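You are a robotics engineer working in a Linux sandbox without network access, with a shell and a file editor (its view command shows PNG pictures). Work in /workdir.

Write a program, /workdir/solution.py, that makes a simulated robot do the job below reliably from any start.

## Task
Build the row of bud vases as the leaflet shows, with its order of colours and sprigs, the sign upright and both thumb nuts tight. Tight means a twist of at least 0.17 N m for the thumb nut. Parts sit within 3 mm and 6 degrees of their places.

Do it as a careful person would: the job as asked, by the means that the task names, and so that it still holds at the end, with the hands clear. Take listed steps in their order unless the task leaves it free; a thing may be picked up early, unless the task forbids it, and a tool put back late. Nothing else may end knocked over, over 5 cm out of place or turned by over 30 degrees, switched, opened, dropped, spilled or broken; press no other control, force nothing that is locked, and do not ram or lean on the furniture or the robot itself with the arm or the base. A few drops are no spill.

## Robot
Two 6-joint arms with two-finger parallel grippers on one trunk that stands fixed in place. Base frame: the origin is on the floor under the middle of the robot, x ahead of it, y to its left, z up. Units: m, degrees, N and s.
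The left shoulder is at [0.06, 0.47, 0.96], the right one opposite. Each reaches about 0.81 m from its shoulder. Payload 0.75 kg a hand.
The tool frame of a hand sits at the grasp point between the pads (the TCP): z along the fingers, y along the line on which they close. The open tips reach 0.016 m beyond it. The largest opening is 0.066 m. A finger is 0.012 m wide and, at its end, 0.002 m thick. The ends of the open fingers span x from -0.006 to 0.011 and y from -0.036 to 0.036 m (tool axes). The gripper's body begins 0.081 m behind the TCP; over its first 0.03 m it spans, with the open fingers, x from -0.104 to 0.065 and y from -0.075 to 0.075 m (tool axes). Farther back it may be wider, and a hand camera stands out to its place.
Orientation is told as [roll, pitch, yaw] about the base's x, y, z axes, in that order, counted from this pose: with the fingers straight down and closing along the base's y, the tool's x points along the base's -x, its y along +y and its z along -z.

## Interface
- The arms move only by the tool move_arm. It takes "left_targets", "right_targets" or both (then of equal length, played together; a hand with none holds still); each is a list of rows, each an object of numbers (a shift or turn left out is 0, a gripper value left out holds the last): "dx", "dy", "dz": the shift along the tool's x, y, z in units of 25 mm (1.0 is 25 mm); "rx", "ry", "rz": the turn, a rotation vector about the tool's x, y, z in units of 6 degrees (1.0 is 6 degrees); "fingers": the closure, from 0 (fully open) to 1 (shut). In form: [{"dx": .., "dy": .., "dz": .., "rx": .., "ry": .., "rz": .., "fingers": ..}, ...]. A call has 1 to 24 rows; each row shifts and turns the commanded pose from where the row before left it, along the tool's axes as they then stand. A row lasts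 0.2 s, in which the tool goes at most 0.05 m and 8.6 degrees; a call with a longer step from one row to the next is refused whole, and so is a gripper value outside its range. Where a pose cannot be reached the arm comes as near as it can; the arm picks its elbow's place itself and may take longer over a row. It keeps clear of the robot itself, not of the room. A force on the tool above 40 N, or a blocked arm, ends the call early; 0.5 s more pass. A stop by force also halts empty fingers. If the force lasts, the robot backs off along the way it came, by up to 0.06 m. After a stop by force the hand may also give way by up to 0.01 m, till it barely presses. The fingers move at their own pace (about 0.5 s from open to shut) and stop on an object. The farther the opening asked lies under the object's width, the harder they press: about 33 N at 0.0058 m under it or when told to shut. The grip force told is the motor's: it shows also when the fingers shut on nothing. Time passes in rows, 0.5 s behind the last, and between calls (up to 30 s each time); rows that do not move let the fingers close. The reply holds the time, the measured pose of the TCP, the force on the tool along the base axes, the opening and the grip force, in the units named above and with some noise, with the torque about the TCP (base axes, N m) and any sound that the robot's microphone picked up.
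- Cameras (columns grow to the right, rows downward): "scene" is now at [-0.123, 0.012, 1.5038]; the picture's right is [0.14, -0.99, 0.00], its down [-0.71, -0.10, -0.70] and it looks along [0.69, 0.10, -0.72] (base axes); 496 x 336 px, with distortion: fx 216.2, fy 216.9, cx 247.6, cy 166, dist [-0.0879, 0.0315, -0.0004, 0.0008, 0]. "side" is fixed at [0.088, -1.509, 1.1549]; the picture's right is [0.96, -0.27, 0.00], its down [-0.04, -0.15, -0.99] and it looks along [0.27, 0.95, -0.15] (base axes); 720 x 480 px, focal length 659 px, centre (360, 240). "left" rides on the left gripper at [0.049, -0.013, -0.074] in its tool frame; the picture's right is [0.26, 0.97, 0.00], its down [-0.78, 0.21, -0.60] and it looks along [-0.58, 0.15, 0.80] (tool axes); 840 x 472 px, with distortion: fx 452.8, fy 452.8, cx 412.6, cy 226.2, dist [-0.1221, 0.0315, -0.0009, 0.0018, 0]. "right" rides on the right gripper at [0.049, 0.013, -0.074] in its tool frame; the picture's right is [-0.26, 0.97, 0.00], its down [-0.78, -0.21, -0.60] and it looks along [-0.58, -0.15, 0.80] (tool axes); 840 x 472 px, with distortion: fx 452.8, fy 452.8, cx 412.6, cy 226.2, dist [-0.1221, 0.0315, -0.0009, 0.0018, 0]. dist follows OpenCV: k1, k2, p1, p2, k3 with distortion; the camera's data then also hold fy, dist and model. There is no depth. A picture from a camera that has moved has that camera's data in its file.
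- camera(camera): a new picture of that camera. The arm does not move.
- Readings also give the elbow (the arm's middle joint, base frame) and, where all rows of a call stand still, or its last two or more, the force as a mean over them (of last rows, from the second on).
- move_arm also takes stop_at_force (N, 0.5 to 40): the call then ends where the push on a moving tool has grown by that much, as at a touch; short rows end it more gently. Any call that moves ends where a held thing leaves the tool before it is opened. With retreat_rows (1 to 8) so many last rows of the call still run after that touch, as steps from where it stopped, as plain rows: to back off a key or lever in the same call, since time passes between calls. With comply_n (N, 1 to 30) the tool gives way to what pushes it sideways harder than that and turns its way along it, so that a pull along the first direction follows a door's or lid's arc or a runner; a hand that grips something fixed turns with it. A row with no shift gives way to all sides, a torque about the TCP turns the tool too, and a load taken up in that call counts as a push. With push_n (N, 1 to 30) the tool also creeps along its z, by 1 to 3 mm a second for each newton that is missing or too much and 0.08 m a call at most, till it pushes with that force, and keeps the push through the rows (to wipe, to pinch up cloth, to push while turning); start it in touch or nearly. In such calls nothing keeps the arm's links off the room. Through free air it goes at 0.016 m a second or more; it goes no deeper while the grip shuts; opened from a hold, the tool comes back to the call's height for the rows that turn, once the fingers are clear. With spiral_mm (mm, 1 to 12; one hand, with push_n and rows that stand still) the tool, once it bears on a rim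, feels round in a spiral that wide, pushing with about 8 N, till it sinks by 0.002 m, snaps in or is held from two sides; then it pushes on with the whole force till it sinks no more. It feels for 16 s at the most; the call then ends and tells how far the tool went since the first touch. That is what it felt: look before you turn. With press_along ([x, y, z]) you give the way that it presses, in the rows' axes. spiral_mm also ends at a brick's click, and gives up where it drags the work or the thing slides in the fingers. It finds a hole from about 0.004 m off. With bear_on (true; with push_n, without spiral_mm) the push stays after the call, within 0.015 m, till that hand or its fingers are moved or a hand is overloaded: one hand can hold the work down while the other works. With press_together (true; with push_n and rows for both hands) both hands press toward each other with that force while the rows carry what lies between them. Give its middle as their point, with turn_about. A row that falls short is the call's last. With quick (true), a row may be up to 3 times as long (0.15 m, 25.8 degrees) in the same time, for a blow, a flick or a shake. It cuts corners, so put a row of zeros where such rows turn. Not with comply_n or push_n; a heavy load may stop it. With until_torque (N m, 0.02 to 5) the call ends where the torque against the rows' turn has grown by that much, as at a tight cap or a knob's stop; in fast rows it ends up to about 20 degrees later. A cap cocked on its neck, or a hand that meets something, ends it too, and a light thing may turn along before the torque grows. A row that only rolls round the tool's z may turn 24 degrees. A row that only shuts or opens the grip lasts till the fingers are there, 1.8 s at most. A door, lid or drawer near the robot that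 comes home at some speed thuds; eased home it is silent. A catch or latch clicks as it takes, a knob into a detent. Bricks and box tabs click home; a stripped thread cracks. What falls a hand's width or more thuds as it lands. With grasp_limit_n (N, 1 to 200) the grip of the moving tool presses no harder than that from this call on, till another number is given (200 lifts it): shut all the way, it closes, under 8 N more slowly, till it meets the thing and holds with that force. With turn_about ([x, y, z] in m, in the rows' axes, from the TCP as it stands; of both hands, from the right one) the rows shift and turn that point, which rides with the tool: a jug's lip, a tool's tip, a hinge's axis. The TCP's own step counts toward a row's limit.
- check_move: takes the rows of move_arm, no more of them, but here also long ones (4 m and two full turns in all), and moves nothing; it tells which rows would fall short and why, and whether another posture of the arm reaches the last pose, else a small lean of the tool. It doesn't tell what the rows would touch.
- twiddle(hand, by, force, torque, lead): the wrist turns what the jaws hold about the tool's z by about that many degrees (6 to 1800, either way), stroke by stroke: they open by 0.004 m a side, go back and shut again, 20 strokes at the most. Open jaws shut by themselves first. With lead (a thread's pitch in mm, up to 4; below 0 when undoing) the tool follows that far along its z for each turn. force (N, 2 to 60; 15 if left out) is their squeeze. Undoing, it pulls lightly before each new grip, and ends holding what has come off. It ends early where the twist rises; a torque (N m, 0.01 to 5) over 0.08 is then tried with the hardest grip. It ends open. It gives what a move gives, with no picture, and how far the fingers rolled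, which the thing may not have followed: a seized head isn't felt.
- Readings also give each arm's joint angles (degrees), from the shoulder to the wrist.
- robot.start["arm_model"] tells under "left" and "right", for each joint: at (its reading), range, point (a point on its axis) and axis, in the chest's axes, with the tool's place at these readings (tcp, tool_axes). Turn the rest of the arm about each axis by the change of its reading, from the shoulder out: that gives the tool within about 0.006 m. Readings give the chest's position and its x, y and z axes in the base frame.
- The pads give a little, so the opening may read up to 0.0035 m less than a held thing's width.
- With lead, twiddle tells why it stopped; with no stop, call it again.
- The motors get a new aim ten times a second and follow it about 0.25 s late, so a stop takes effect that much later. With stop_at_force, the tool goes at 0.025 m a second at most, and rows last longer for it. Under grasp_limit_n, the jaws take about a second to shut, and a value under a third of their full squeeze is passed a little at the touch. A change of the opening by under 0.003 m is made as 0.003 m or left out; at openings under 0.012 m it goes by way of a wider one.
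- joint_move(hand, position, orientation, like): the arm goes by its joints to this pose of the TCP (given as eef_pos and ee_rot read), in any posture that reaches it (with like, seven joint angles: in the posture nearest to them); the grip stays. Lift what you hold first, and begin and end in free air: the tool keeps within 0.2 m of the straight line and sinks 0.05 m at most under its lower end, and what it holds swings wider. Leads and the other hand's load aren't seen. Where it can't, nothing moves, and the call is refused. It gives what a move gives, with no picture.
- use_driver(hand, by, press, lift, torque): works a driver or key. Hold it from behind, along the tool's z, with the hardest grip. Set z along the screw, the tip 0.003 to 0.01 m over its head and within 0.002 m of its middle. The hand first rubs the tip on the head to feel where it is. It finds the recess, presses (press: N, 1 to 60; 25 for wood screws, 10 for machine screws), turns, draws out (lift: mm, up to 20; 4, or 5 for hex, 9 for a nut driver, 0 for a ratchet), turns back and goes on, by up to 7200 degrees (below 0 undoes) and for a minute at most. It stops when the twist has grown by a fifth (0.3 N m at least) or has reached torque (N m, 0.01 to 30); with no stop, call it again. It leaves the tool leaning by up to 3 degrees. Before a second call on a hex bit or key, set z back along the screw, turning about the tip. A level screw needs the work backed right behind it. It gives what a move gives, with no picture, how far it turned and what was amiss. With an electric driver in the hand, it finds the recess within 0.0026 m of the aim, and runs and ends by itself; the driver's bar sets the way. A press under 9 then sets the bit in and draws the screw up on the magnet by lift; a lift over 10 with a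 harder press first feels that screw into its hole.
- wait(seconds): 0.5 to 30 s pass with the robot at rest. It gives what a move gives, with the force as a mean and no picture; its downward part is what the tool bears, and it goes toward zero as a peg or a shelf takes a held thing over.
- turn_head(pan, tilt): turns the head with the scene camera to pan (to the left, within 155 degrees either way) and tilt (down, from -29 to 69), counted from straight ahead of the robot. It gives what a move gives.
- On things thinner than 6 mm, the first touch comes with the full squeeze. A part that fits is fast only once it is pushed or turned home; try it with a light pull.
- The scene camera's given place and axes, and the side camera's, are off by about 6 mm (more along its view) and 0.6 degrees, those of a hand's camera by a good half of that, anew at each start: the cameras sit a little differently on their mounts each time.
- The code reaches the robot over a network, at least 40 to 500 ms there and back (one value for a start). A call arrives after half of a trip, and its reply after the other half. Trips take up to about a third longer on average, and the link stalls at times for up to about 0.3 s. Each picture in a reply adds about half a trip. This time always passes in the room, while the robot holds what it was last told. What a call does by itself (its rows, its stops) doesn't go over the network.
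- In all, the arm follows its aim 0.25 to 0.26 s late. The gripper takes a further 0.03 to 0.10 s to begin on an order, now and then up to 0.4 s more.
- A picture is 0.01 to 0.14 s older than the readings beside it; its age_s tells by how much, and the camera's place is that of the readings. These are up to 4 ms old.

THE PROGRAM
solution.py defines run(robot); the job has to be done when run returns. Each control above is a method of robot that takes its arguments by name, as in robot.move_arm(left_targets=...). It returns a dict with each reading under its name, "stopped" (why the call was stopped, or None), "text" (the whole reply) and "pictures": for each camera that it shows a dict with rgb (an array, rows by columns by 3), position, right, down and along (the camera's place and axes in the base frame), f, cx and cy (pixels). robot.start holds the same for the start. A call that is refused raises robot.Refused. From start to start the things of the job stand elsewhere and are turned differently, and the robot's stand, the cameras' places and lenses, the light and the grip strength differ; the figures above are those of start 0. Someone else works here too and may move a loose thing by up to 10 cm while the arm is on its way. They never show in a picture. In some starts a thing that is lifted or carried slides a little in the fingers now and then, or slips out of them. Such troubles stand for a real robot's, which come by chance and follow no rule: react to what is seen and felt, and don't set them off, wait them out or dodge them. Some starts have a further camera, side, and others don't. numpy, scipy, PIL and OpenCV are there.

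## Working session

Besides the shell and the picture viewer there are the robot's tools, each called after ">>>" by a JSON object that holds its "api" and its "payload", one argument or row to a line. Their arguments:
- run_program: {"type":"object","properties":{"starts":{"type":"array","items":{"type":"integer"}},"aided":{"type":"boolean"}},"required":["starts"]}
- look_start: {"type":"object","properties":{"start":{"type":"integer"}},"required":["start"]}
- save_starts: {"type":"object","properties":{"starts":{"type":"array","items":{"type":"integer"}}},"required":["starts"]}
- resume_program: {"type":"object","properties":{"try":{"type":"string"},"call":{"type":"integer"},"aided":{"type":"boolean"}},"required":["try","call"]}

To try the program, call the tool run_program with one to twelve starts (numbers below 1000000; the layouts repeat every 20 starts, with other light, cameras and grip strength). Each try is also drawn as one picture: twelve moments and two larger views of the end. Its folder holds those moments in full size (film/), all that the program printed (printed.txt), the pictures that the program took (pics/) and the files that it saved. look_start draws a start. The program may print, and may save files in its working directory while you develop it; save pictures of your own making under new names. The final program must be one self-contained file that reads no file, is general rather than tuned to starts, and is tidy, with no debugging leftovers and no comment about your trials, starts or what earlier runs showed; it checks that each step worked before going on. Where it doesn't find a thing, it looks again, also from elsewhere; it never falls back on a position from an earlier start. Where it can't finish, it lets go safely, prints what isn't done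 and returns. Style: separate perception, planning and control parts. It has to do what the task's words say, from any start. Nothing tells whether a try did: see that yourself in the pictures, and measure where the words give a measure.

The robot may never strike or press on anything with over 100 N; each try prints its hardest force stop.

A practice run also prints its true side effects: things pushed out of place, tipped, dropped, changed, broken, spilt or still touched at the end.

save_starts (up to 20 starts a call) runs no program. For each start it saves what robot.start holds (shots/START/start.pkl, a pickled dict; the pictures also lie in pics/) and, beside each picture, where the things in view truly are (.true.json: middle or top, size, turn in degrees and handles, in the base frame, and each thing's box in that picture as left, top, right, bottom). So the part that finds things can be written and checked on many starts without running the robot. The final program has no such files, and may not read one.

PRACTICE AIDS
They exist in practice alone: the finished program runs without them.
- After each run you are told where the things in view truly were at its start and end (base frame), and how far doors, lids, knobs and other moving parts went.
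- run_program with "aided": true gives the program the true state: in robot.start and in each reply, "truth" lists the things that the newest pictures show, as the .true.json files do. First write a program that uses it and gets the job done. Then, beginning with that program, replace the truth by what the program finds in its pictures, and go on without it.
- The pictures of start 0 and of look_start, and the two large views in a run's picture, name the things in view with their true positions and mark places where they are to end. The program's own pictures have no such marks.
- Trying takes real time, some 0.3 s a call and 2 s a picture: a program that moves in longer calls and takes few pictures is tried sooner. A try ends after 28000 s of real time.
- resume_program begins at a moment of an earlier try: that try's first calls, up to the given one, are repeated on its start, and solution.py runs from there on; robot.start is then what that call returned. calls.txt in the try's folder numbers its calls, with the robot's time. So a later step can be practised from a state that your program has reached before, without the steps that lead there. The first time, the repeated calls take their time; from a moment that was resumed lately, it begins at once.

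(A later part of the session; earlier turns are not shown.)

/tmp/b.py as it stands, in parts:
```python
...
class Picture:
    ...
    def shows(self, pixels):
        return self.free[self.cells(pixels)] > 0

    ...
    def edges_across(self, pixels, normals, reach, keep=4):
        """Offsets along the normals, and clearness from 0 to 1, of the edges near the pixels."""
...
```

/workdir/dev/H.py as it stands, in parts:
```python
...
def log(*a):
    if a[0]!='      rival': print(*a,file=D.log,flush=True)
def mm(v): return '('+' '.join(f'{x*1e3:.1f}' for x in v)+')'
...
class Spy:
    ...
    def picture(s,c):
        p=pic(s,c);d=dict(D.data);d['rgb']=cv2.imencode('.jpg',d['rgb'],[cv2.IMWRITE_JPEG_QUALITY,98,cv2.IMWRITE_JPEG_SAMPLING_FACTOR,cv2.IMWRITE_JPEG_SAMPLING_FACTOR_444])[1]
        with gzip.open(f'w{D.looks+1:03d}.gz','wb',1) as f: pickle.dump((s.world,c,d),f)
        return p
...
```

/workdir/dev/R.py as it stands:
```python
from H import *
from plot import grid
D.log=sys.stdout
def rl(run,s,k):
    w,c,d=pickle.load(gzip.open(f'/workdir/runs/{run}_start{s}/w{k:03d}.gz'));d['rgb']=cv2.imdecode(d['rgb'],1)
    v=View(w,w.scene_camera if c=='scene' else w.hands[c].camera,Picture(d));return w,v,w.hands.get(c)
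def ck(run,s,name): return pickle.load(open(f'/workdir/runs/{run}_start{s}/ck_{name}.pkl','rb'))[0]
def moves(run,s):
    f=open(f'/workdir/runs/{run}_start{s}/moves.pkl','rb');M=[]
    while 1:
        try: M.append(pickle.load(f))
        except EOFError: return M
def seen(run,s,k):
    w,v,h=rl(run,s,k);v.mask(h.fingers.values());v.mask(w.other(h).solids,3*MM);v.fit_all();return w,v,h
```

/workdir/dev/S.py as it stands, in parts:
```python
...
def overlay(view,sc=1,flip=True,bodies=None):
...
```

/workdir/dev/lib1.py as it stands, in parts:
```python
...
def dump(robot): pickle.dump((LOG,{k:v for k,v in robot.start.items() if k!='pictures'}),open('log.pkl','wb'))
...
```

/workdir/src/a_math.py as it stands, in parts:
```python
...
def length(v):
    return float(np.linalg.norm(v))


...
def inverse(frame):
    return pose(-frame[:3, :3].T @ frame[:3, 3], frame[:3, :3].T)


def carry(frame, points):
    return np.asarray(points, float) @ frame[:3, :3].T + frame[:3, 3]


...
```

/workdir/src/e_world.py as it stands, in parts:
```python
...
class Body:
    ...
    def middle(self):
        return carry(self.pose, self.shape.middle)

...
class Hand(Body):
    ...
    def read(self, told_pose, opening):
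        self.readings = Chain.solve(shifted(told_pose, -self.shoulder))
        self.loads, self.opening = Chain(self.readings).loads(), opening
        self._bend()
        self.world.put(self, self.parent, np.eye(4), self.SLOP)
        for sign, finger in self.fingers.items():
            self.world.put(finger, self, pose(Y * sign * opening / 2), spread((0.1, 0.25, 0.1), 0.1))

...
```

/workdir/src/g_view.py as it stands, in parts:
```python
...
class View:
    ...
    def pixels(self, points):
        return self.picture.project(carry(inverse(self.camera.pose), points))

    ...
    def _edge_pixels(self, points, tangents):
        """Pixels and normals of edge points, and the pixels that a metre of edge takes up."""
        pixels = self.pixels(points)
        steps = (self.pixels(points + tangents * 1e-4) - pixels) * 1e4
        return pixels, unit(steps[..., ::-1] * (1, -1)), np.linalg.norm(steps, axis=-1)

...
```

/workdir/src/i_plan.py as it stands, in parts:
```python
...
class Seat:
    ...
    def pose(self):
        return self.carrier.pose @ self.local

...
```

```bash
cd /workdir && cat src/i_plan.py
```

```text
# =====================================================================================
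# Planning: viewpoints, grips and routes
# =====================================================================================

PAD = np.array([0.003, 0, 0.010])  # where the fingers bear, in the tool's axes
APPROACH = 0.05                    # the straight way of the fingers to a part
HOVER = 0.016                      # how far above a seat a part arrives
ANY_TURN = tuple(range(0, 360, 15))
FINE_TURNS = tuple(range(0, 360, 4))
QUARTER_TURNS = (0, 90, 180, 270)


def hand_axes(heading, tilt):
    """Fingers down, then swung forward by tilt, with forward lying along heading."""
    return rotation(Z * heading) @ rotation(-Y * tilt) @ FINGERS_DOWN


@dataclass(eq=False)
class Hold:
    tool: np.ndarray  # in the part's axes
    cost: float
    wider: float = 0  # millimetres by which the part is wider there than where it is usually held


def holds(spots, tilts, heading=0):
    """Every way to have the pads at one of the spots with one of the tilts; the first is the best."""
    result = []
    for spot, tilt in itertools.product(spots, tilts):
        tool = pose(np.array(spot) * MM, hand_axes(heading * DEG, tilt * DEG)) @ pose(-PAD)
        off = length(np.subtract(spot, spots[0])) / 35
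        result.append(Hold(tool, ((tilt - tilts[0]) / 30) ** 2 + off + off ** 2))
    return result


def makeshifts(heights, tilts, wider=0):
    """Holds, tilted either way, that only serve to turn a part over or to draw it nearer."""
    spots = [(0, 0, height) for height in heights]
    return [Hold(hold.tool, 4, wider) for hold in holds(spots, (*tilts, *np.negative(tilts)))]


def endwise(height):
    """Holds by both ends, for a short part that has rolled up against something."""
    return [Hold(pose(Z * height * MM, rotation(X * turn * DEG) @ FINGERS_DOWN) @ pose(-PAD), 6)
            for turn in (90, -90)]


@dataclass
class Handling:
    """How a kind of part is gripped, in millimetres, newtons and degrees, in its own axes."""
    width: float
    openings: tuple            # to come to it, and to leave it
    force: float
    play: float                # how far it may slide down and still be held well
    turns: tuple               # those about its upright axis that leave it as good as before
    holds: list
    makeshifts: list = ()
    feet: tuple = ((0, 0, 0),)
    shut: float = 0            # the opening asked for, which spares a thin part the full squeeze

    @property
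    def slim(self):
        """The camera of the hand that holds such a part cannot tell how it lies."""
        return self.width < 10


HANDLING = {
    "post": Handling(18, (36, 36), 30, 11, QUARTER_TURNS, holds([(0, 0, 66)], (15, 0, 30, 45, 60)),
                     makeshifts((62, 40), (50, 65, 90))),
    "vase": Handling(17.6, (34, 34), 20, 8, ANY_TURN, holds([(0, 0, 82)], (25, 15, 35, 45, 55, 65)),
                     makeshifts((80,), (45, 65, 90, 125)) + makeshifts((44, 16), (55, 90, 120), 22)),
    "sign": Handling(5, (26, 12), 35, 6, (0, 180), holds([(0, 0, 27)], (8, 0, 15, 22, 30), 90),
                     feet=((0, 33, 0), (0, -33, 0))),
    "rail": Handling(38, (54, 54), 60, 4, (0, 180),
                     holds([(0, y, 8) for y in (-54, -70, -86, 0)], (35, 20, 30, 40, 45, 50), 90),
                     feet=((0, 177, 0), (0, -177, 0))),
    "nut": Handling(24, (36, 36), 60, 4, ANY_TURN, holds([(-2, 0, 9.5)], (0,)),
                    makeshifts((12,), (25, 40, 50)) + makeshifts((8,), (90,))
                    + makeshifts((4,), (130, 140, 165)) + endwise(9)),
    # Steeper fingers would wedge against a sprig's head as they close.
    "sprig": Handling(4, (14, 14), 8, 25, FINE_TURNS, holds([(-1, 0, 108)], (75, 68, 62, 57, 53, 50)),
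                      makeshifts((60, 90, 115), (50, 90, 125)), shut=1.8),
}


class Seat:
    """A place for a part: it enters depth above that, leaning by lean, and is pressed with force.
    A seat that binds does not give a part up again once that has touched it."""

    def __init__(self, carrier, local, depth=0.0, force=0, slack=2.2, lean=0, binds=False):
        self.carrier, self.local, self.force, self.binds = carrier, local, force, binds
        self.depth, self.slack, self.lean = depth * MM, slack * MM, lean * DEG

    @property
    def pose(self):
        return self.carrier.pose @ self.local

    @property
    def entry(self):
        return self.pose @ pose(axes=rotation(Y * self.lean))

    def misses(self, part):
        """How far the part's feet lie above their places, and how far beside them."""
        feet = np.array(HANDLING[part.kind].feet) * MM
        offsets = carry(inverse(self.carrier.pose) @ part.pose, feet)[:, None] - carry(self.local, feet)
        return offsets[..., 2].max(), np.linalg.norm(offsets[..., :2], axis=2).min(1).max()

    def holds(self, part):
        if not part.known:
            return False
        height, aside = self.misses(part)
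        own, turns = inverse(self.pose) @ part.pose, np.array(HANDLING[part.kind].turns) * DEG
        askew = np.abs(wrap(yaw_of(own) - turns)).min() if len(turns) <= 4 else 0
        lean = 20 * DEG if self.slack > 5 * MM else 6 * DEG + abs(self.lean) * part.held
        return max(abs(height), aside) < self.slack + 0.8 * MM and max(askew, tilt_of(own)) < lean


@dataclass
class Move:
    """How a hand takes a part to a seat."""
    hand: Hand
    hold: Hold
    seat: Seat
    turn: np.ndarray  # of the part against the seat's axes
    opening: float = 0.0
    cost: float = 0.0

    @property
    def tool(self):
        return self.hold.tool


def seats_by_leaflet(world):
    def at(*place):
        return pose(np.array(place) * MM)

    base, seats = world.base, {}
    post_foot, vase_foot = BASE_HEIGHT - SOCKET_DEPTH, BASE_HEIGHT - SEAT_DEPTH
    for post, nut, y in zip(world.posts, world.nuts, SOCKET_YS):
        seats[post] = Seat(base, at(ROW_X, y, post_foot), SOCKET_DEPTH, 8)
        seats[nut] = Seat(post, at(0, 0, POST_SHOULDER + RAIL_HEIGHT), NUT_TRAVEL)
    for vase, y in zip(world.vases, SEAT_YS):
        seats[vase] = Seat(base, at(ROW_X, y, vase_foot), SEAT_DEPTH, 4)
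    for sprig, k in zip(world.sprigs, itertools.chain(*SPRIG_SEATS.values())):
        seats[sprig] = Seat(world.vases[k], at(0, 0, VASE_FLOOR), VASE_HEIGHT - VASE_FLOOR, slack=16)
    # The sign goes in leaning forward, which keeps the knuckles off the vases behind it.
    seats[world.sign] = Seat(base, at(SLOT_X, 0, BASE_HEIGHT - SLOT_DEPTH), SLOT_DEPTH, 5, lean=-4)
    shoulders = post_foot + POST_SHOULDER
    seats[world.rail] = Seat(base, at(ROW_X, 0, shoulders), vase_foot + VASE_HEIGHT - shoulders, 5)
    return seats


def backed(tool, distance):
    return tool @ pose(-Z * distance)


@cache
def gripper_points(opening):
    """Points over the gripper's outside, in the tool's axes."""
    points = []
    for sign in (1, -1):
        sections = finger_sections(sign) * MM + Y * sign * opening / 2
        sections = np.concatenate([sections, (sections + np.roll(sections, 1, axis=1)) / 2], axis=1)
        points += [*np.linspace(sections[0], sections[1], 9), *np.linspace(*sections[2:], 3)]
    for low, high in GRIPPER_BLOCKS:
        block = lattice(*(np.linspace(a, b, (b - a) // 22 + 2) for a, b in zip(low, high)))
        points.append(block[((block == low) | (block == high)).any(1)] * MM)
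    return np.vstack(points)


class Planner:
    WRIST_REACH = 0.598
    STOPOVER_COST = 3
    STOPOVER_YS = (-20, -250, 210, 20, -60, 70, -110)

    def __init__(self, world):
        self.world = world

    @staticmethod
    def strain(hand, tool):
        """Zero for an easy posture, growing toward the arm's limits, infinite beyond them."""
        readings = (hand.angles_for(tool) - hand.errors[:6]) / DEG
        _, shoulder, elbow, forearm, pitch, roll = np.abs(readings)
        if shoulder > 69 or not 32 < elbow < 150 or forearm > 115 or not 14 < pitch < 120 or roll > 155:
            return np.inf
        return (max(0, shoulder / 2.5 - 26) ** 2 + max(0, 3 - elbow / 20) ** 2
                + max(0, 2.3 - pitch / 15) ** 2 + (forearm / 148) ** 2 + (roll / 148) ** 2)

    def obstacles(self, *ignored):
        """A part that is lost counts where it was last."""
        world = self.world
        bodies = (world.surroundings, world.clutter, world.platform, world.tray,
                  *world.racks.values(), *world.parts)
        return [body for body in bodies
                if (body.located or body.parent) and not any(map(body.rides_on, ignored))]

    @staticmethod
    def clearance(tools, points, obstacles, enough):
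        """The least gap, up to enough, between points that ride on the tool and the obstacles."""
        points = np.vstack([carry(tool, points) for tool in tools])
        for body in obstacles:
            local, corners = carry(inverse(body.pose), points), body.shape.corners
            near = ((local > corners.min(0) - enough) & (local < corners.max(0) + enough)).all(1)
            if near.any():
                enough = min(enough, body.shape.gaps(local[near]).min())
            if enough < -2 * MM:
                break
        return enough

    def room(self, hand, tools, enough):
        """The clearance of a hand, with what it holds, from the things and the other hand."""
        held, points = self.world.held_by(hand), gripper_points(hand.opening)
        if held:
            points = np.vstack([points, carry(held.local, held.shape.surface())])
        obstacles = self.obstacles(hand) + self.world.other(hand).solids
        return self.clearance(tools, points, obstacles, enough)

    def viewpoint(self, hand, target, distance, swing=0, tilt=20):
        """A reachable, clear pose that shows target beside the fingers, as near as can be to the
        one asked for; swing, from the arm's own line, and tilt are in degrees."""
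        outward = target - hand.shoulder
        line = np.arctan2(outward[1], outward[0])
        sight = unit((-0.45, 0.12 * SIDES[hand.side], 0.9))
        changes = lattice(np.arange(0, 0.3, 0.02), around(60, 15), around(45, 15))
        for farther, swung, tilted in changes[np.argsort(np.abs(changes) @ (500, 1, 1))]:
            axes = hand_axes(line + (swing + swung) * DEG, (tilt + tilted) * DEG)
            tool = pose(target - axes @ (hand.camera.local[:3, 3] + (distance + farther) * sight), axes)
            if self.strain(hand, tool) < 3 and self.room(hand, [tool], 0.03) > 0.025:
                return tool
        return None

    def next_move(self, part, origin, goal):
        """The first move on the best way to a goal, with as few stopovers on the table as will do."""
        handling, reach, ahead = HANDLING[part.kind], cache(partial(self._reach, part)), {goal: 0.0}

        def best_from(start, opening=handling.openings[0], cramped=False):
            moves = []
            for seat, hand in itertools.product(ahead, self.world.hands.values()):
                for hold in [*handling.holds, *(() if seat is goal else handling.makeshifts)]:
                    placing, turn = reach(seat, hand, hold, handling.openings[seat is goal])
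                    if placing < np.inf:
                        taking, taken = reach(start, hand, hold, opening, cramped)
                        if taking < np.inf:
                            moves.append(Move(hand, replace(hold, tool=taken @ hold.tool), seat,
                                              turn @ taken.T, (opening + hold.wider) * MM,
                                              taking + hold.cost + placing + ahead[seat]))
            return min(moves, key=lambda move: move.cost, default=None)

        standing, lying = self._stopovers(part)
        for stops in ([], standing, standing + lying, standing + lying, lying):
            onward = {stop: best_from(stop) for stop in stops}
            ahead.update({stop: move.cost + self.STOPOVER_COST for stop, move in onward.items() if move})
            if move := best_from(origin):
                return move
        return (best_from(origin, (handling.openings[0] + handling.width) / 2 + 2, True)
                or best_from(origin, handling.width + 3, True))

    def set_down(self, part, hold, seats):
        """The move to the first of the seats, or else a stopover, that suits a part as it is held.
        The last resort is to lower it onto the table as it hangs."""
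        hold, hanging = replace(hold, tool=inverse(part.local)), pose(axes=FINGERS_DOWN) @ part.local
        hanging[2, 3] -= min(carry(hanging, part.shape.surface())[:, 2].min(), -0.018)
        for seat in itertools.chain(seats, *self._stopovers(part),
                                    self._free_seats(part, hanging, self.STOPOVER_YS)):
            cost, turn = self._reach(part, seat, part.parent, hold, HANDLING[part.kind].openings[1])
            if cost < np.inf:
                return Move(part.parent, hold, seat, turn)
        return None

    def _reach(self, part, seat, hand, hold, opening, cramped=False):
        """The cost of a hold at a seat, with its ways in and out, and the part's best turn for it.
        In a cramped place the fingers may brush past things."""
        lift, options = seat.depth + HOVER, []
        for angle in HANDLING[part.kind].turns:
            turn = level_pose(0, 0, 0, angle * DEG)
            tool = seat.entry @ turn @ hold.tool
            if tool[2, 2] < -0.1 and abs(tool[2, 1]) < (0.72 if cramped else 0.3):
                strain = max(self.strain(hand, shifted(tool, Z * up)) for up in (0, lift))
                strain += 0.3 * self.strain(hand, backed(tool, APPROACH)) + (tool[2, 1] / 0.25) ** 2
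                options.append((strain + self._intrusion(tool) / (1.5 * MM), tool, turn))
        others = self.obstacles(part, *[self.world.clutter] * cramped)
        best, points = (np.inf, None), gripper_points((opening + hold.wider) * MM)
        for strain, tool, turn in sorted(options, key=lambda option: option[0]):
            if strain >= best[0]:
                break
            way = [backed(tool, APPROACH * share) for share in (0, 0.2, 0.5, 1)]
            way += [shifted(tool, Z * lift * share) for share in (0.2, 0.5, 1)]
            gap = self.clearance(way, points, others, 0.012)
            if gap > -MM:  # the quicker ways down and up need more room
                shafts = [shifted(way[k], Z * up) for k in (3, -1) for up in np.arange(0.012, 0.14, 0.012)]
                gap = self.clearance(shafts, points, others, gap + 4 * MM) - 4 * MM
            cost = strain + 3 * (1 - gap / 0.012) ** 2
            if gap > (-MM if cramped else MM) and cost < best[0]:
                best = cost, turn
        return best

    def _intrusion(self, tool):
        """How far the pads reach in among the things beside the tray, which they might pinch."""
        clutter = self.world.clutter
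        return max(0, -clutter.shape.gaps(carry(inverse(clutter.pose) @ tool, [PAD]))[0])

    def _stopovers(self, part):
        """Seats on the table before the tray: those to stand a part on, and those to lay it on."""
        stops = [], []
        for pitch, height, _ in RESTS[part.kind]:
            ys = self.STOPOVER_YS[:3] if pitch else self.STOPOVER_YS
            for turn in range(0, 360, 30) if pitch % 180 else (0,):
                stops[pitch > 0].extend(self._free_seats(part, resting(part, pitch, height, turn), ys))
        return stops

    def _free_seats(self, part, attitude, ys):
        points, others = part.shape.surface(), self.obstacles(part, self.world.surroundings)
        x = -192 * MM - carry(attitude, points)[:, 0].max()
        for y in ys:
            seat = Seat(self.world.tray, shifted(attitude, (x, y * MM, -TRAY_HEIGHT * MM)), slack=8)
            if (part.held or not seat.holds(part)) and self.clearance([seat.pose], points, others, 0.03) > 0.02:
                yield seat

    def origin(self, part):
        """The seat that a part is in now."""
        depth = (self.rise(part) - HOVER) / MM
        return Seat(part.parent, part.local, depth, 2, 3) if depth else Seat(part.parent, part.local, slack=8)

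    def rise(self, part):
        """How far a part has to be lifted to come free of a rack or seat."""
        points, others = part.shape.surface(), self.obstacles(part)
        caught = [up + 4 * MM for up in np.arange(0, 0.1, 4 * MM)
                  if self.clearance([shifted(part.pose, Z * up)], points, others, MM) < -2 * MM]
        return HOVER + max(caught, default=0)

    def straight(self, hand, start, goal, step):
        """Joint angles along a straight line, at most step apart, drawn in where it is too far."""
        gap, path = difference(goal, start), []
        count = int(max(length(gap[:3]), length(gap[3:]) * 0.3) / step) + 1
        for k in range(count):
            tool = blend(start, goal, (k + 1) / count)
            wrist = backed(tool, Chain.LINKS[4:, 2].sum())[:3, 3] - hand.parent.position
            excess = length(wrist[:2]) - np.sqrt(max(self.WRIST_REACH ** 2 - wrist[2] ** 2, 0.01))
            path.append(hand.angles_for(shifted(tool, -unit(wrist * (1, 1, 0)) * max(excess, 0))))
        return path

    def route(self, hand, goal, margin):
        """Joint angles up, across and down to a tool pose, as low as the things between allow."""
        start, best = hand.pose, (0, None)
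        for height in [0, *(max(start[2, 3], goal[2, 3]) + np.arange(0, 0.22, 0.015))]:
            first, last = (shifted(end, Z * max(0, height - end[2, 3])) for end in (start, goal))
            up = self.straight(hand, start, first, 0.015)
            down = self.straight(hand, last, last, 1) + self.straight(hand, last, goal, 0.015)
            count = int(np.abs((down[0] - up[-1]) * (0.7, 0.7, 0.5, 0.3, 0.3, 0.3)).max() / 0.02) + 3
            across = np.linspace(up[-1], down[0], count)[1:-1]
            gap = self.room(hand, [hand.tool_at(angles) for angles in across], margin)
            if gap > best[0] + MM:
                best = gap, [*up, *across, down[0], *down]
            if gap >= margin:
                break
        return best[1]
```

```bash
cd /workdir; cat dev/zoom.py dev/w6.py; sed -n 355,372p runs/033_start140/log.txt | cut -c1-150; cat src/g_view.py
```

```text
"""zoom.py run expr size scale start:k,k,.. ... : crops round a part (pose as after the view)"""
from R import *
run,expr,sz,sc=sys.argv[1],sys.argv[2],int(sys.argv[3]),float(sys.argv[4]);rows=[]
for a in sys.argv[5:]:
    s,ks=a.split(':');row=[]
    for k in map(int,ks.split(',')):
        w,v,h=rl(run,s,k);n=eval(expr);n.located=True;v.evidence={n:Evidence(50,1,1)}
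        c=np.clip(v.pixels(n.middle[None])[0],0,(839,471));im=overlay(v,sc,False,[n]);x,y=(c*sc).astype(int);r=sz//2
        im=np.pad(im,((r,r),(r,r),(0,0)))[y:y+sz,x:x+sz][::-1,::-1].copy();cv2.putText(im,f'{s}:{k}',(3,14),0,.5,(255,0,255),1);row.append(im)
    rows.append(np.hstack(row))
W=max(r.shape[1] for r in rows);cv2.imwrite('m.png',np.vstack([np.pad(r,((0,0),(0,W-r.shape[1]),(0,0))) for r in rows]))
from R import *
def stills(run,s,ks,expr):
    V=[]
    for k in ks:
        w,v,h=seen(run,s,k);V.append((inverse(w.tray.pose)@v.camera.pose,v.picture))
    refresh(w)
    for st,(l,p) in zip(w.stills,V): w.put(st,w.tray,l,spread(.3,.05))
    return w,[View(w,st,p) for st,(l,p) in zip(w.stills,V)],eval(expr)
def crop(v,n,sz=300,sc=3.2):
    c=np.clip(v.pixels(n.middle[None])[0],0,(839,471));im=overlay(v,sc,False,[n]);x,y=(c*sc).astype(int);r=sz//2
    return np.pad(im,((r,r),(r,r),(0,0)))[y:y+sz,x:x+sz][::-1,::-1].copy()
if __name__=='__main__':
  rows=[]
  for run,s,k in (('031',132,156),('031',133,135),('031',138,133),('030',131,102)):
    w,V,n=stills(run,s,(k,k+1,k+2),'w.nuts[0]');L=[];S.log=lambda *a:L.append(a)
    t=time.time();Eyes(None,w).decide(V,n);e=[v.evidence[n] for v in V];print(s,[(x.samples,round(x.edges,2)) for x in e],round(time.time()-t,1))
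    seen_=[]
    for a in sorted(L,key=lambda a:-a[1]):
        if all(a[3]@b<.9 for b in seen_) and len(seen_)<3: seen_.append(a[3]);print('  ',*a[1:])
    rows.append(np.hstack([crop(v,n) for v in V]))
  cv2.imwrite('m.png',np.vstack(rows[:3]))
  v148 #618 r 
   gap (3.0 0.2)
== s9 call 618 t 1335.5
  v149 #621 r 
  v150 #624 r 
   stroke (2.8 0.3) (0.3 0.7 18.9) 0.0223 rail (11.3 -1.6 88.7)(-0.0 0.2 0.2)
#627 move_arm stopped in row 3 (right hand): the torque grew by the amount asked; the commanded pose is now the measured one {}
  v151 #630 r 
   stroke (2.7 0.3) (0.7 0.1 19.3) 0.0229 rail (11.6 -1.4 88.7)(-0.0 0.2 0.2)
      twists 0.26 False 0.29 0.11 0.0223
  v152 #637 r 
   stroke (3.2 0.3) (1.2 0.2 18.9) 0.0223 rail (11.7 -1.3 88.7)(-0.0 0.2 0.1)
#641 move_arm stopped in row 4 (right hand): the torque grew by the amount asked; the commanded pose is now the measured one {}
      twists 0.26 True 0.37 0.18 0.0223
  v153 #645 r 
  v154 #647 r 
   gap (3.2 0.3)
SETBACK tighten the right nut the nut is not tight, and is seen 3.2 mm above the rail 647
# =====================================================================================
# Perception: fitting the world model to a picture, and searching a picture for a part
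# =====================================================================================

@dataclass
class EdgeSamples:
    points: np.ndarray
    pixels: np.ndarray
    normals: np.ndarray
    owners: np.ndarray
    edges: np.ndarray


@dataclass
class Evidence:
    """How much of a body's outline is in sight, and how well the picture agrees with it."""
    samples: int = 0
    edges: float = 0.0
    colour: float = 0.0

    @property
    def confirms(self):
        return self.samples >= 12 and self.edges > 0.6 - 0.6 * min(self.colour, 0.33)

    @property
    def convinces(self):
        return self.confirms and self.samples >= 25 and self.colour > 0.3

    @property
    def refutes(self):
        return self.samples >= 40 and self.edges < 0.25 and self.colour < 0.3


class View:
    """A picture together with the camera's place in the world model, while that stands still."""

    def __init__(self, world, camera, picture):
        self.world, self.camera, self.picture = world, camera, picture
        self.evidence = {}

    def freeze(self, still):
        """Hands the view over to a still camera, so that it holds good after the arm has moved."""
        tray = self.world.tray
        self.world.put(still, tray, inverse(tray.pose) @ self.camera.pose, spread(0.4, 0.05))
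        self.camera = still

    def pixels(self, points):
        return self.picture.project(carry(inverse(self.camera.pose), points))

    def hidden(self, points, bodies, margin):
        eye, hidden = self.camera.position, np.zeros(len(points), bool)
        for body in bodies:
            into = inverse(body.pose)
            hidden |= body.shape.hides(carry(into, eye), carry(into, points), margin)
        return hidden

    def mask(self, bodies, margin=1.2 * MM, cell=4):
        """Takes what these bodies cover out of the picture's free area."""
        picture = self.picture
        rows, columns = np.arange(0, picture.height, cell), np.arange(0, picture.width, cell)
        far = carry(self.camera.pose, picture.rays(lattice(rows, columns)[:, ::-1] + cell / 2))
        covered = self.hidden(far, bodies, margin).reshape(len(rows), len(columns))
        picture.free[covered.repeat(cell, 0).repeat(cell, 1)[:picture.height, :picture.width]] = 0

    def balance_colours(self):
        tray = self.world.tray
        points = carry(tray.pose, lattice(around(0.16, 0.01), around(0.42, 0.01), (0,)))
        points = points[self.picture.shows(self.pixels(points))]
        points = points[~self.hidden(points, self.world.things()[1:], 6 * MM)]
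        if len(points) >= 20:
            self.picture.pine_tone = np.median(
                self.picture.tones[self.picture.cells(self.pixels(points))], axis=0)

    def fit_all(self):
        """Fits the well-known bodies together, which fixes the camera, then each of the others."""
        world, before = self.world, self.world.state()
        things = world.things()
        camera_doubt = length(world.doubt(self.camera, world.tray, self.camera.at(0, 0, 200)[:3, 3])[:3])
        vague = [body for body in things[1:] if world.own_doubt(body) > max(2 * MM, camera_doubt)]
        self.fit([body for body in things if not any(map(body.rides_on, vague))])
        if camera_doubt > 3 * MM and self.agreement() < 0.6:
            world.restore(before)
            self.evidence = {body: Evidence() for body in things}
            return
        self.balance_colours()
        for body in vague:
            self.fit([other for other in things
                      if other is body or (other.rides_on(body) and other not in vague)])
        for body, evidence in self.evidence.items():
            evidence.colour = self._colour_of(body)

    def agreement(self, bodies=None, enough=200):
        """The share of the edges in sight that the picture bears out; low where there are few."""
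        seen = [self.evidence.get(body, Evidence()) for body in bodies or self.world.things()]
        return sum(e.samples * e.edges for e in seen) / max(sum(e.samples for e in seen), enough)

    def fit(self, bodies, sweep=True):
        """Corrects the world model by the edges of those of the bodies that the picture bears out."""
        prior = self.world.state()
        starts = self._starts(bodies) if sweep else [np.zeros(len(prior[1]))]
        tries = [self._refine(bodies, prior, start, (7, 7, 3, 1)[len(starts) == 1:]) for start in starts]
        change, covariance, evidence = max(tries, key=lambda outcome: sum(
            found.samples * (found.edges - 0.2) for found in outcome[2].values()))
        borne_out = [body for body in bodies
                     if evidence[body].samples >= 12 and evidence[body].edges > 0.35]
        if any(evidence[body].samples for body in bodies if body not in borne_out):
            change, covariance, _ = self._refine(borne_out, prior, change, (1,))
        self.world.restore((prior[0], covariance), change)
        for body in bodies:
            evidence[body].colour = self._colour_of(body)
        self.evidence.update(evidence)

    def refit(self, body, doubts, about=None, gain=0.04):
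        """Lets a body shift by each of the doubts in turn, where its edges then agree better by gain."""
        before, riders = self.world.state(), self.world.riders(body)
        best = self.agreement(riders, 1), before, dict(self.evidence)
        for doubt in doubts:
            self.world.restore(before)
            self.world.unsettle(body, doubt, about)
            self.fit(riders)
            agreement = self.agreement(riders, 1)
            if agreement > best[0] + gain and (self.evidence[body].confirms or self.agreement(riders) > 0.6):
                best = agreement, self.world.state(), dict(self.evidence)
        self.world.restore(best[1])
        self.evidence = best[2]
        return self.evidence[body].confirms

    def search(self, body, parent, attitudes, places, doubt, candidates=4):
        """Looks for a body at every attitude and place, given in the axes of its carrier."""
        before, best = self.world.state(), None
        frame = np.eye(4) if parent is None else parent.pose
        for found in self.likely_poses(body, frame, attitudes, places, candidates):
            about = pose(carry(found, body.shape.middle), frame[:3, :3])
            self.world.put(body, parent, inverse(frame) @ found, doubt, about)
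            self.fit(self.world.riders(body), sweep=False)
            merit = self.merit(body) + 0.25 * self.evidence[body].colour
            if self.evidence[body].convinces and (best is None or merit > best[0]):
                best = merit, self.world.state(), dict(self.evidence)
            self.world.restore(before)
        if best is None:
            self.evidence[body] = Evidence()
            return False
        self.world.restore(best[1])
        self.evidence = best[2]
        return True

    def merit(self, body):
        return self.evidence[body].edges + 0.5 * self.overlap(body)

    def overlap(self, body):
        """Up to 1: how well a body's silhouette and the area of its colours cover each other."""
        eye, reach = self.camera.position, around(1.2 * body.shape.size, body.shape.size / 25)
        points = body.middle + lattice(reach, reach, (0,)) @ self.camera.pose[:3, :3].T
        far, pixels = eye + 1.3 * (points - eye), self.pixels(points)
        others = [part for part in self.world.parts if part.known and part is not body]
        usable = self.picture.shows(pixels) & ~self.hidden(far, others, 0)
        alike = np.max([self.picture.likeness(pixels, name) for name, _ in body.shape.patches], axis=0)
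        alike, inside = alike[usable], self.hidden(far, [body], 0)[usable]
        return float(unit(alike - alike.mean()) @ unit(inside - inside.mean())) if usable.any() else 0.0

    def _colour_of(self, body):
        others = [other for other in self.world.things() if not other.rides_on(body)]
        values = []
        for colour, points in body.shape.patches:
            points = carry(body.pose, points)
            points = points[self.picture.shows(self.pixels(points))]
            if len(points):
                points = points[~self.hidden(points, others, -MM)]
                values.extend(self.picture.likeness(self.pixels(points), colour))
        return float(np.mean(values)) if len(values) >= 2 else 0.5

    def _edge_pixels(self, points, tangents):
        """Pixels and normals of edge points, and the pixels that a metre of edge takes up."""
        pixels = self.pixels(points)
        steps = (self.pixels(points + tangents * 1e-4) - pixels) * 1e4
        return pixels, unit(steps[..., ::-1] * (1, -1)), np.linalg.norm(steps, axis=-1)

    def _sample(self, bodies, gap):
        """Points on the bodies' visible edges, about gap pixels apart."""
        eye, rows = self.camera.position, [np.zeros((0, 9))]
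        for owner, body in enumerate(bodies):
            frame = body.pose
            points, tangents, edges, spacing = body.shape.outline(carry(inverse(frame), eye))
            points = carry(frame, points)
            pixels, normals, scale = self._edge_pixels(points, tangents @ frame[:3, :3].T)
            marks = np.floor(np.cumsum(np.minimum(scale * spacing / gap, 1)))
            keep = (np.diff(marks, prepend=-1) > 0) & self.picture.shows(pixels)
            rows.append(np.c_[points, pixels, normals, edges * 0 + owner, edges + 100 * owner][keep])
        rows = np.vstack(rows)
        if len(rows):
            rows = rows[~self.hidden(rows[:, :3], {*self.world.things(), *bodies}, -0.6 * MM)]
        return EdgeSamples(rows[:, :3], rows[:, 3:5], rows[:, 5:7], *rows[:, 7:].T.astype(int))

    def _rates(self, bodies, samples):
        """Pixels that each sample moves across its edge: for each state number, and for a metre."""
        slopes = np.stack([((self.pixels(samples.points + axis * 1e-5) - samples.pixels)
                            * samples.normals).sum(1) * 1e5 for axis in (X, Y, Z)], axis=1)
        by_twist = np.c_[slopes, np.cross(samples.points, slopes)]
        rates, camera = np.zeros((len(slopes), len(self.world.covariance))), self.camera.twists()
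        for owner in np.unique(samples.owners):
            own = samples.owners == owner
            rates[own] = by_twist[own] @ (bodies[owner].twists() - camera)
        return rates, np.linalg.norm(slopes, axis=1)

    def _starts(self, bodies, count=5):
        """Promising changes of state, from a sweep along the three most doubtful ways."""
        covariance, samples = self.world.covariance, self._sample(bodies, 10)
        unchanged = np.zeros(len(covariance))
        if len(samples.points) < 5:
            return [unchanged]
        rates = self._rates(bodies, samples)[0]
        values, vectors = np.linalg.eigh(rates @ covariance @ rates.T)
        values, vectors = np.maximum(values[-3:], 1e-12), vectors[:, -3:]
        sizes = np.sqrt(values / len(rates))
        if sizes[-1] < 3:
            return [unchanged]
        ways = covariance @ rates.T @ vectors / np.sqrt(values)
        twists = np.array([(body.twists() - self.camera.twists()) @ ways for body in bodies])
        twists = twists[samples.owners].transpose(2, 0, 1)
        shifts = twists[..., :3] + np.cross(twists[..., 3:], samples.points)
        steps = np.maximum(3 / sizes, 0.2)
        grid = lattice(*(around(3, step) for step in steps))
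        scores = []
        for part in np.array_split(grid, len(grid) // 500 + 1):
            pixels = self.pixels(samples.points + np.tensordot(part, shifts, 1))
            nearness = self.picture.nearness(pixels, samples.normals, 3 if sizes[-1] < 15 else 5)
            scores.extend(np.where(self.picture.shows(pixels), nearness, 0.2).mean(1))
        scores, starts = np.array(scores) - 0.004 * (grid ** 2).sum(1), []
        while len(starts) < count and scores.max() > 0:
            best = grid[scores.argmax()]
            starts.append(ways @ best)
            scores[np.linalg.norm((grid - best) / steps, axis=1) < 2.1] = 0
        return starts or [unchanged]

    def _refine(self, bodies, prior, change, widths):
        """An iterated Kalman update; each round matches edges within fewer pixels."""
        covariance = prior[1]
        for width in widths:
            self.world.restore(prior, change)
            samples = self._sample(bodies, 4)
            if len(samples.points) < 8:
                return 0 * change, covariance, {body: Evidence() for body in bodies}
            rates, scale = self._rates(bodies, samples)
            used = np.flatnonzero(np.abs(rates).max(0) * np.sqrt(np.abs(np.diag(covariance))) > 1e-6)
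            rates, own = rates[:, used], covariance[np.ix_(used, used)]
            blur = np.hypot(0.7, 0.3 * MM * scale)
            slack = np.minimum(width, 1.5 * np.sqrt(np.abs((rates @ own * rates).sum(1))))
            reach = int(2.5 * np.hypot(blur, slack).max()) + 1
            offsets, clearness = self.picture.edges_across(samples.pixels, samples.normals, reach)
            offsets += (rates @ change[used])[:, None]
            shared = 1 + 0.18 * np.bincount(samples.edges)[samples.edges]  # one edge, one error
            for share in (1, 0.8, 0.6, 0.45):
                sigma = np.hypot(blur, share * slack)
                misses = (offsets - (rates @ change[used])[:, None]) / sigma[:, None]
                matches = clearness * np.exp(-0.5 * misses ** 2)
                matches /= matches.sum(1, keepdims=True) + 0.1
                weighted = rates.T / (sigma ** 2 * shared)
                information = weighted * matches.sum(1) @ rates
                gain = np.linalg.solve(np.eye(len(used)) + own @ information, covariance[used]).T
                change = gain @ (weighted @ (matches * offsets).sum(1))
        covariance = covariance - gain @ information @ covariance[used]
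        counts = np.bincount(samples.owners, minlength=len(bodies))
        totals = np.bincount(samples.owners, matches.sum(1), len(bodies))
        evidence = {body: Evidence(int(count), float(total / max(count, 1)))
                    for body, count, total in zip(bodies, counts, totals)}
        return change, (covariance + covariance.T) / 2, evidence

    def likely_poses(self, body, frame, attitudes, places, count):
        """Poses ranked first by colour, then by edges, that do not cut into another body."""
        picture, places = self.picture, places @ frame[:3, :3].T
        attitudes = [frame @ attitude for attitude in attitudes]
        colour = np.zeros((len(attitudes), len(places)))
        for k, attitude in enumerate(attitudes):
            values = []
            for name, points in body.shape.patches:
                pixels = self.pixels(places[:, None] + carry(attitude, points))
                values.append(np.where(picture.shows(pixels), picture.likeness(pixels, name), 0.25))
            colour[k] = np.hstack(values).mean(1)
        scores, tiles = np.zeros_like(colour), np.rint(places / 0.05) @ (1, 100, 0)
        for k, attitude in enumerate(attitudes):
            alike = colour[k] > max(0.3, 0.6 * colour.max())
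            alike[alike] = self._vacant(body, attitude, places[alike])
            for tile in np.unique(tiles[alike]):
                chosen = alike & (tiles == tile)
                eye = carry(inverse(attitude), self.camera.position - places[chosen].mean(0))
                points, tangents = body.shape.outline(eye)[:2]
                stride = len(points) // 80 + 1
                pixels, normals, _ = self._edge_pixels(
                    places[chosen, None] + carry(attitude, points[::stride]),
                    tangents[::stride] @ attitude[:3, :3].T)
                nearness = np.where(picture.shows(pixels), picture.nearness(pixels, normals, 3), 0.3)
                scores[k, chosen] = nearness.mean(1) + 0.5 * colour[k, chosen]
        poses = []
        while len(poses) < count and scores.max() > 0:
            k, place = np.unravel_index(scores.argmax(), scores.shape)
            poses.append(shifted(attitudes[k], places[place]))
            scores[max(k - 1, 0):k + 2, np.linalg.norm(places - places[place], axis=1) < 8 * MM] = 0
        return poses

    def _vacant(self, body, attitude, places):
        probes = carry(attitude, np.vstack([points for _, points in body.shape.patches]))
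        points = (places[:, None] + probes).reshape(-1, 3)
        inside = np.zeros(len(points), bool)
        for other in self.world.things():
            if not other.rides_on(body):
                inside |= other.shape.gaps(carry(inverse(other.pose), points)) < -MM
        return inside.reshape(-1, len(probes)).mean(1) < 0.2
```

```bash
cd /workdir/dev && cat > y1.py <<'E'
from R import *
# raw crop | overlay
rows=[]
for run,s,ks in (('033',140,(149,151,153)),):
  r1=[];r2=[]
  for k in ks:
    w,v,h=seen(run,s,k);n=w.nuts[1];c=v.pixels(n.middle[None])[0];d=length(n.middle-v.camera.position);sc=d*30;sz=480;r=sz//2
    x,y=(c*sc).astype(int)
    raw=cv2.resize(((v.picture.rgb[...,::-1]/255.)**.6*255).astype(np.uint8),None,fx=sc,fy=sc,interpolation=cv2.INTER_CUBIC)
    im=overlay(v,sc,False,[n,w.rail])
    for R_,i in ((r1,raw),(r2,im)): R_.append(np.pad(i,((r,r),(r,r),(0,0)))[y:y+sz,x:x+sz][::-1,::-1])
    print(k,d,v.evidence[n],mm(n.local[:3,3]))
  rows+=[np.hstack(r1),np.hstack(r2)]
cv2.imwrite('m.png',np.vstack(rows))
E
python3 y1.py
```

```text
149 0.13973821411289378 Evidence(samples=116, edges=0.7514973812633496, colour=0.8120953116315288) (-0.1 0.2 96.1)
151 0.09413720597730908 Evidence(samples=174, edges=0.7565201826069877, colour=0.5042965692565321) (-0.2 0.3 95.3)
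153 0.09337694603923785 Evidence(samples=176, edges=0.7670025337265606, colour=0.575158937092052) (-0.1 0.2 95.9)
```

View /workdir/dev/m.png

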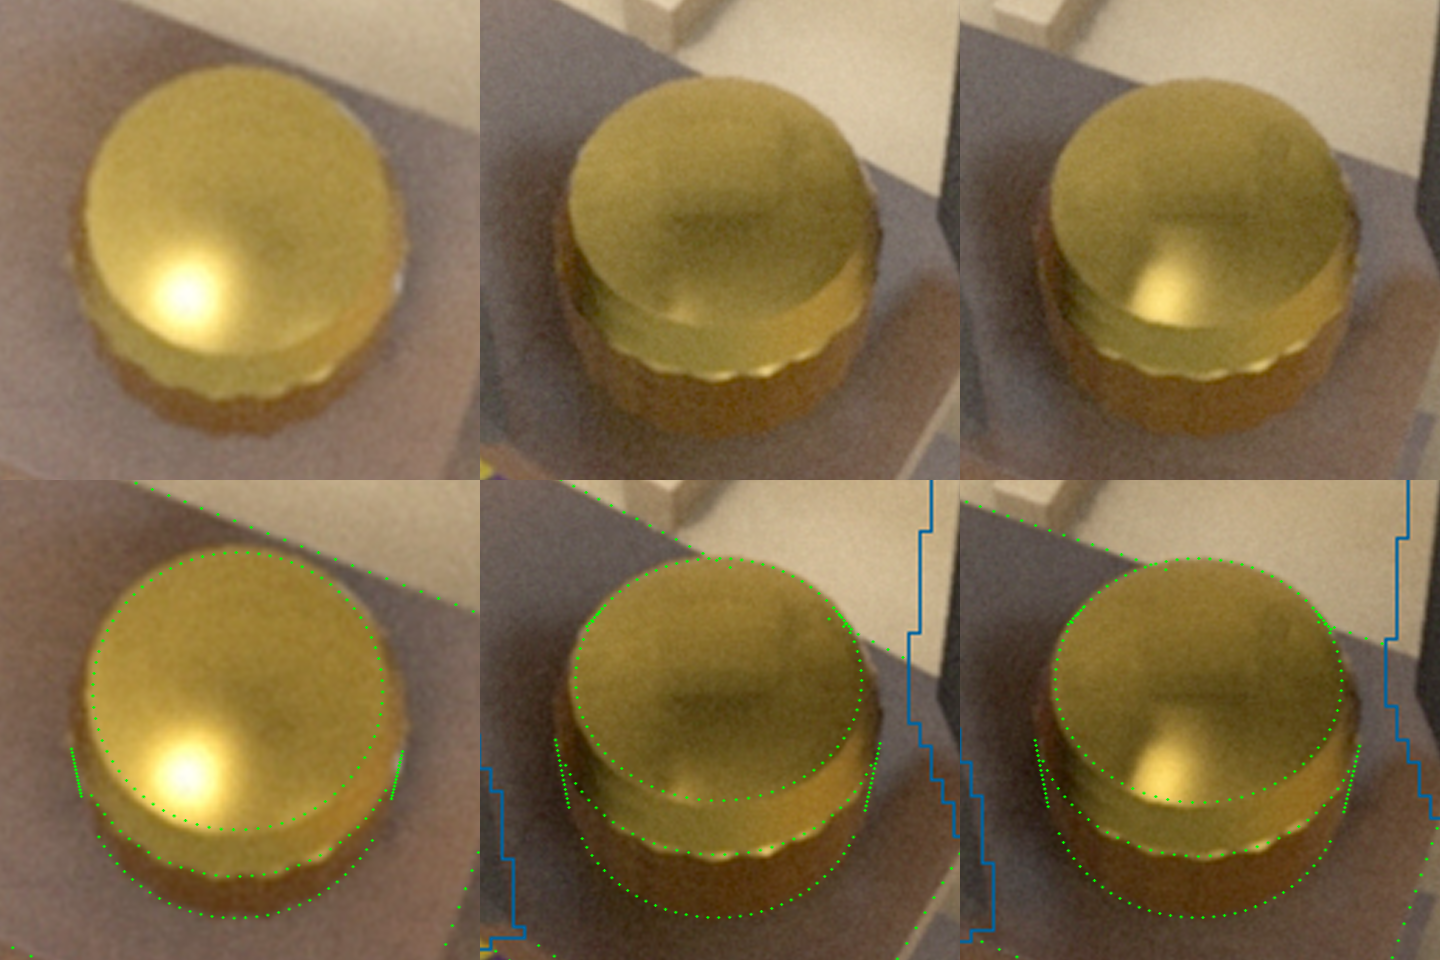

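```bash
cd /workdir/dev; cat > y2.py <<'E'
from R import *
import re
def seated_views():
    out=[]
    for d in sorted(glob.glob('/workdir/runs/030_start*'))+sorted(glob.glob('/workdir/runs/033_start*')):
        run,s=d.split('/')[-1].split('_start');L=open(d+'/log.txt').read().split('\n');tw=False;vs=[];n=0
        for l in L:
            m=re.match(r'  v(\d+) ',l)
            if 'twists' in l and 'True' in l: tw=True;vs=[]
            if m and tw: vs.append(int(m[1]))
            if l.startswith('   gap'):
                if tw and len(vs)==2 and n<2: out+=[(run,s,k) for k in vs];n+=1
                tw=False
    return out
if __name__=='__main__':
  rows=[]
  for run,s,k in seated_views():
    w,v,h=seen(run,s,k);n=min(w.nuts,key=lambda n:length(n.position-h.position))
    P=n.parent.pose@pose(Z*.0925);eye=carry(inverse(P),v.camera.position);a0=np.arctan2(eye[1],eye[0])
    pts={}
    for name,r,z,angs in (('top',10.3,16,np.arange(-180,180,6)),('sh',11.9,11.4,np.arange(-60,61,4)),('foot',11.9,0,np.arange(-55,56,4))):
        a=a0+angs*DEG;o=np.c_[np.cos(a),np.sin(a),0*a]
        px,nr,_=v._edge_pixels(carry(n.pose,(o*(r if run=='030' else r-.25)+Z*z)*MM),np.cross(Z,o)@P[:3,:3].T)
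        ok=v.picture.shows(px);px,nr=px[ok],nr[ok]
        off,cl=v.picture.edges_across(px,nr,4);sc=cl*np.exp(-.5*(off/2.5)**2);j=sc.argmax(1);i=np.arange(len(j));g=sc[i,j]>.3
        rays=carry(inverse(P)@v.camera.pose,v.picture.rays((px+nr*off[i,j][:,None])[g]))-eye
        pts[name]=rays
    rows.append((run,eye,pts))
  pickle.dump(rows,open('y2.pkl','wb'))
  from scipy.optimize import least_squares
  for sel in (('030',),('033',),('030','033')):
   RR=[r for r in rows if r[0] in sel]
   def res(p):
    out=[]
    for i,(run,eye,pts) in enumerate(RR):
        c=p[6+2*i:8+2*i]
        for (name,rays),(r,z) in zip(pts.items(),p[:6].reshape(3,2)):
            q=eye+rays*((z*MM-eye[2])/rays[:,2:3]);out.append(np.linalg.norm(q[:,:2]/MM-c,axis=1)-r)
        out.append(c*1.)
    return np.concatenate(out)
   p=least_squares(res,np.r_[10.3,16,11.9,11.4,11.9,0,np.zeros(2*len(RR))],loss='soft_l1',f_scale=.15).x
   print(sel,len(RR),p[:6],np.std(p[6:]),np.median(np.abs(res(p))))
E
time python3 y2.py
```

```text
Traceback (most recent call last):
  File "/workdir/dev/y2.py", line 26, in <module>
    rays=carry(inverse(P)@v.camera.pose,v.picture.rays((px+nr*off[i,j][:,None])[g]))-eye
                                        ~~~~~~~~~~~~~~^^^^^^^^^^^^^^^^^^^^^^^^^^^^^
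  File "/workdir/src/f_picture.py", line 43, in rays
    straight = cv2.undistortPoints(flat, np.eye(3), self.distortion).reshape(-1, 2)
               ~~~~~~~~~~~~~~~~~~~^^^^^^^^^^^^^^^^^^^^^^^^^^^^^^^^^^
cv2.error: OpenCV(4.12.0) /io/opencv/modules/calib3d/src/undistort.dispatch.cpp:347: error: (-215:Assertion failed) CV_IS_MAT(_src) && CV_IS_MAT(_dst) && (_src->rows == 1 || _src->cols == 1) && (_dst->rows == 1 || _dst->cols == 1) && _src->cols + _src->rows - 1 == _dst->rows + _dst->cols - 1 && (CV_MAT_TYPE(_src->type) == CV_32FC2 || CV_MAT_TYPE(_src->type) == CV_64FC2) && (CV_MAT_TYPE(_dst->type) == CV_32FC2 || CV_MAT_TYPE(_dst->type) == CV_64FC2) in function 'cvUndistortPointsInternal'


real	0m1.013s
user	0m1.835s
sys	0m0.048s
```

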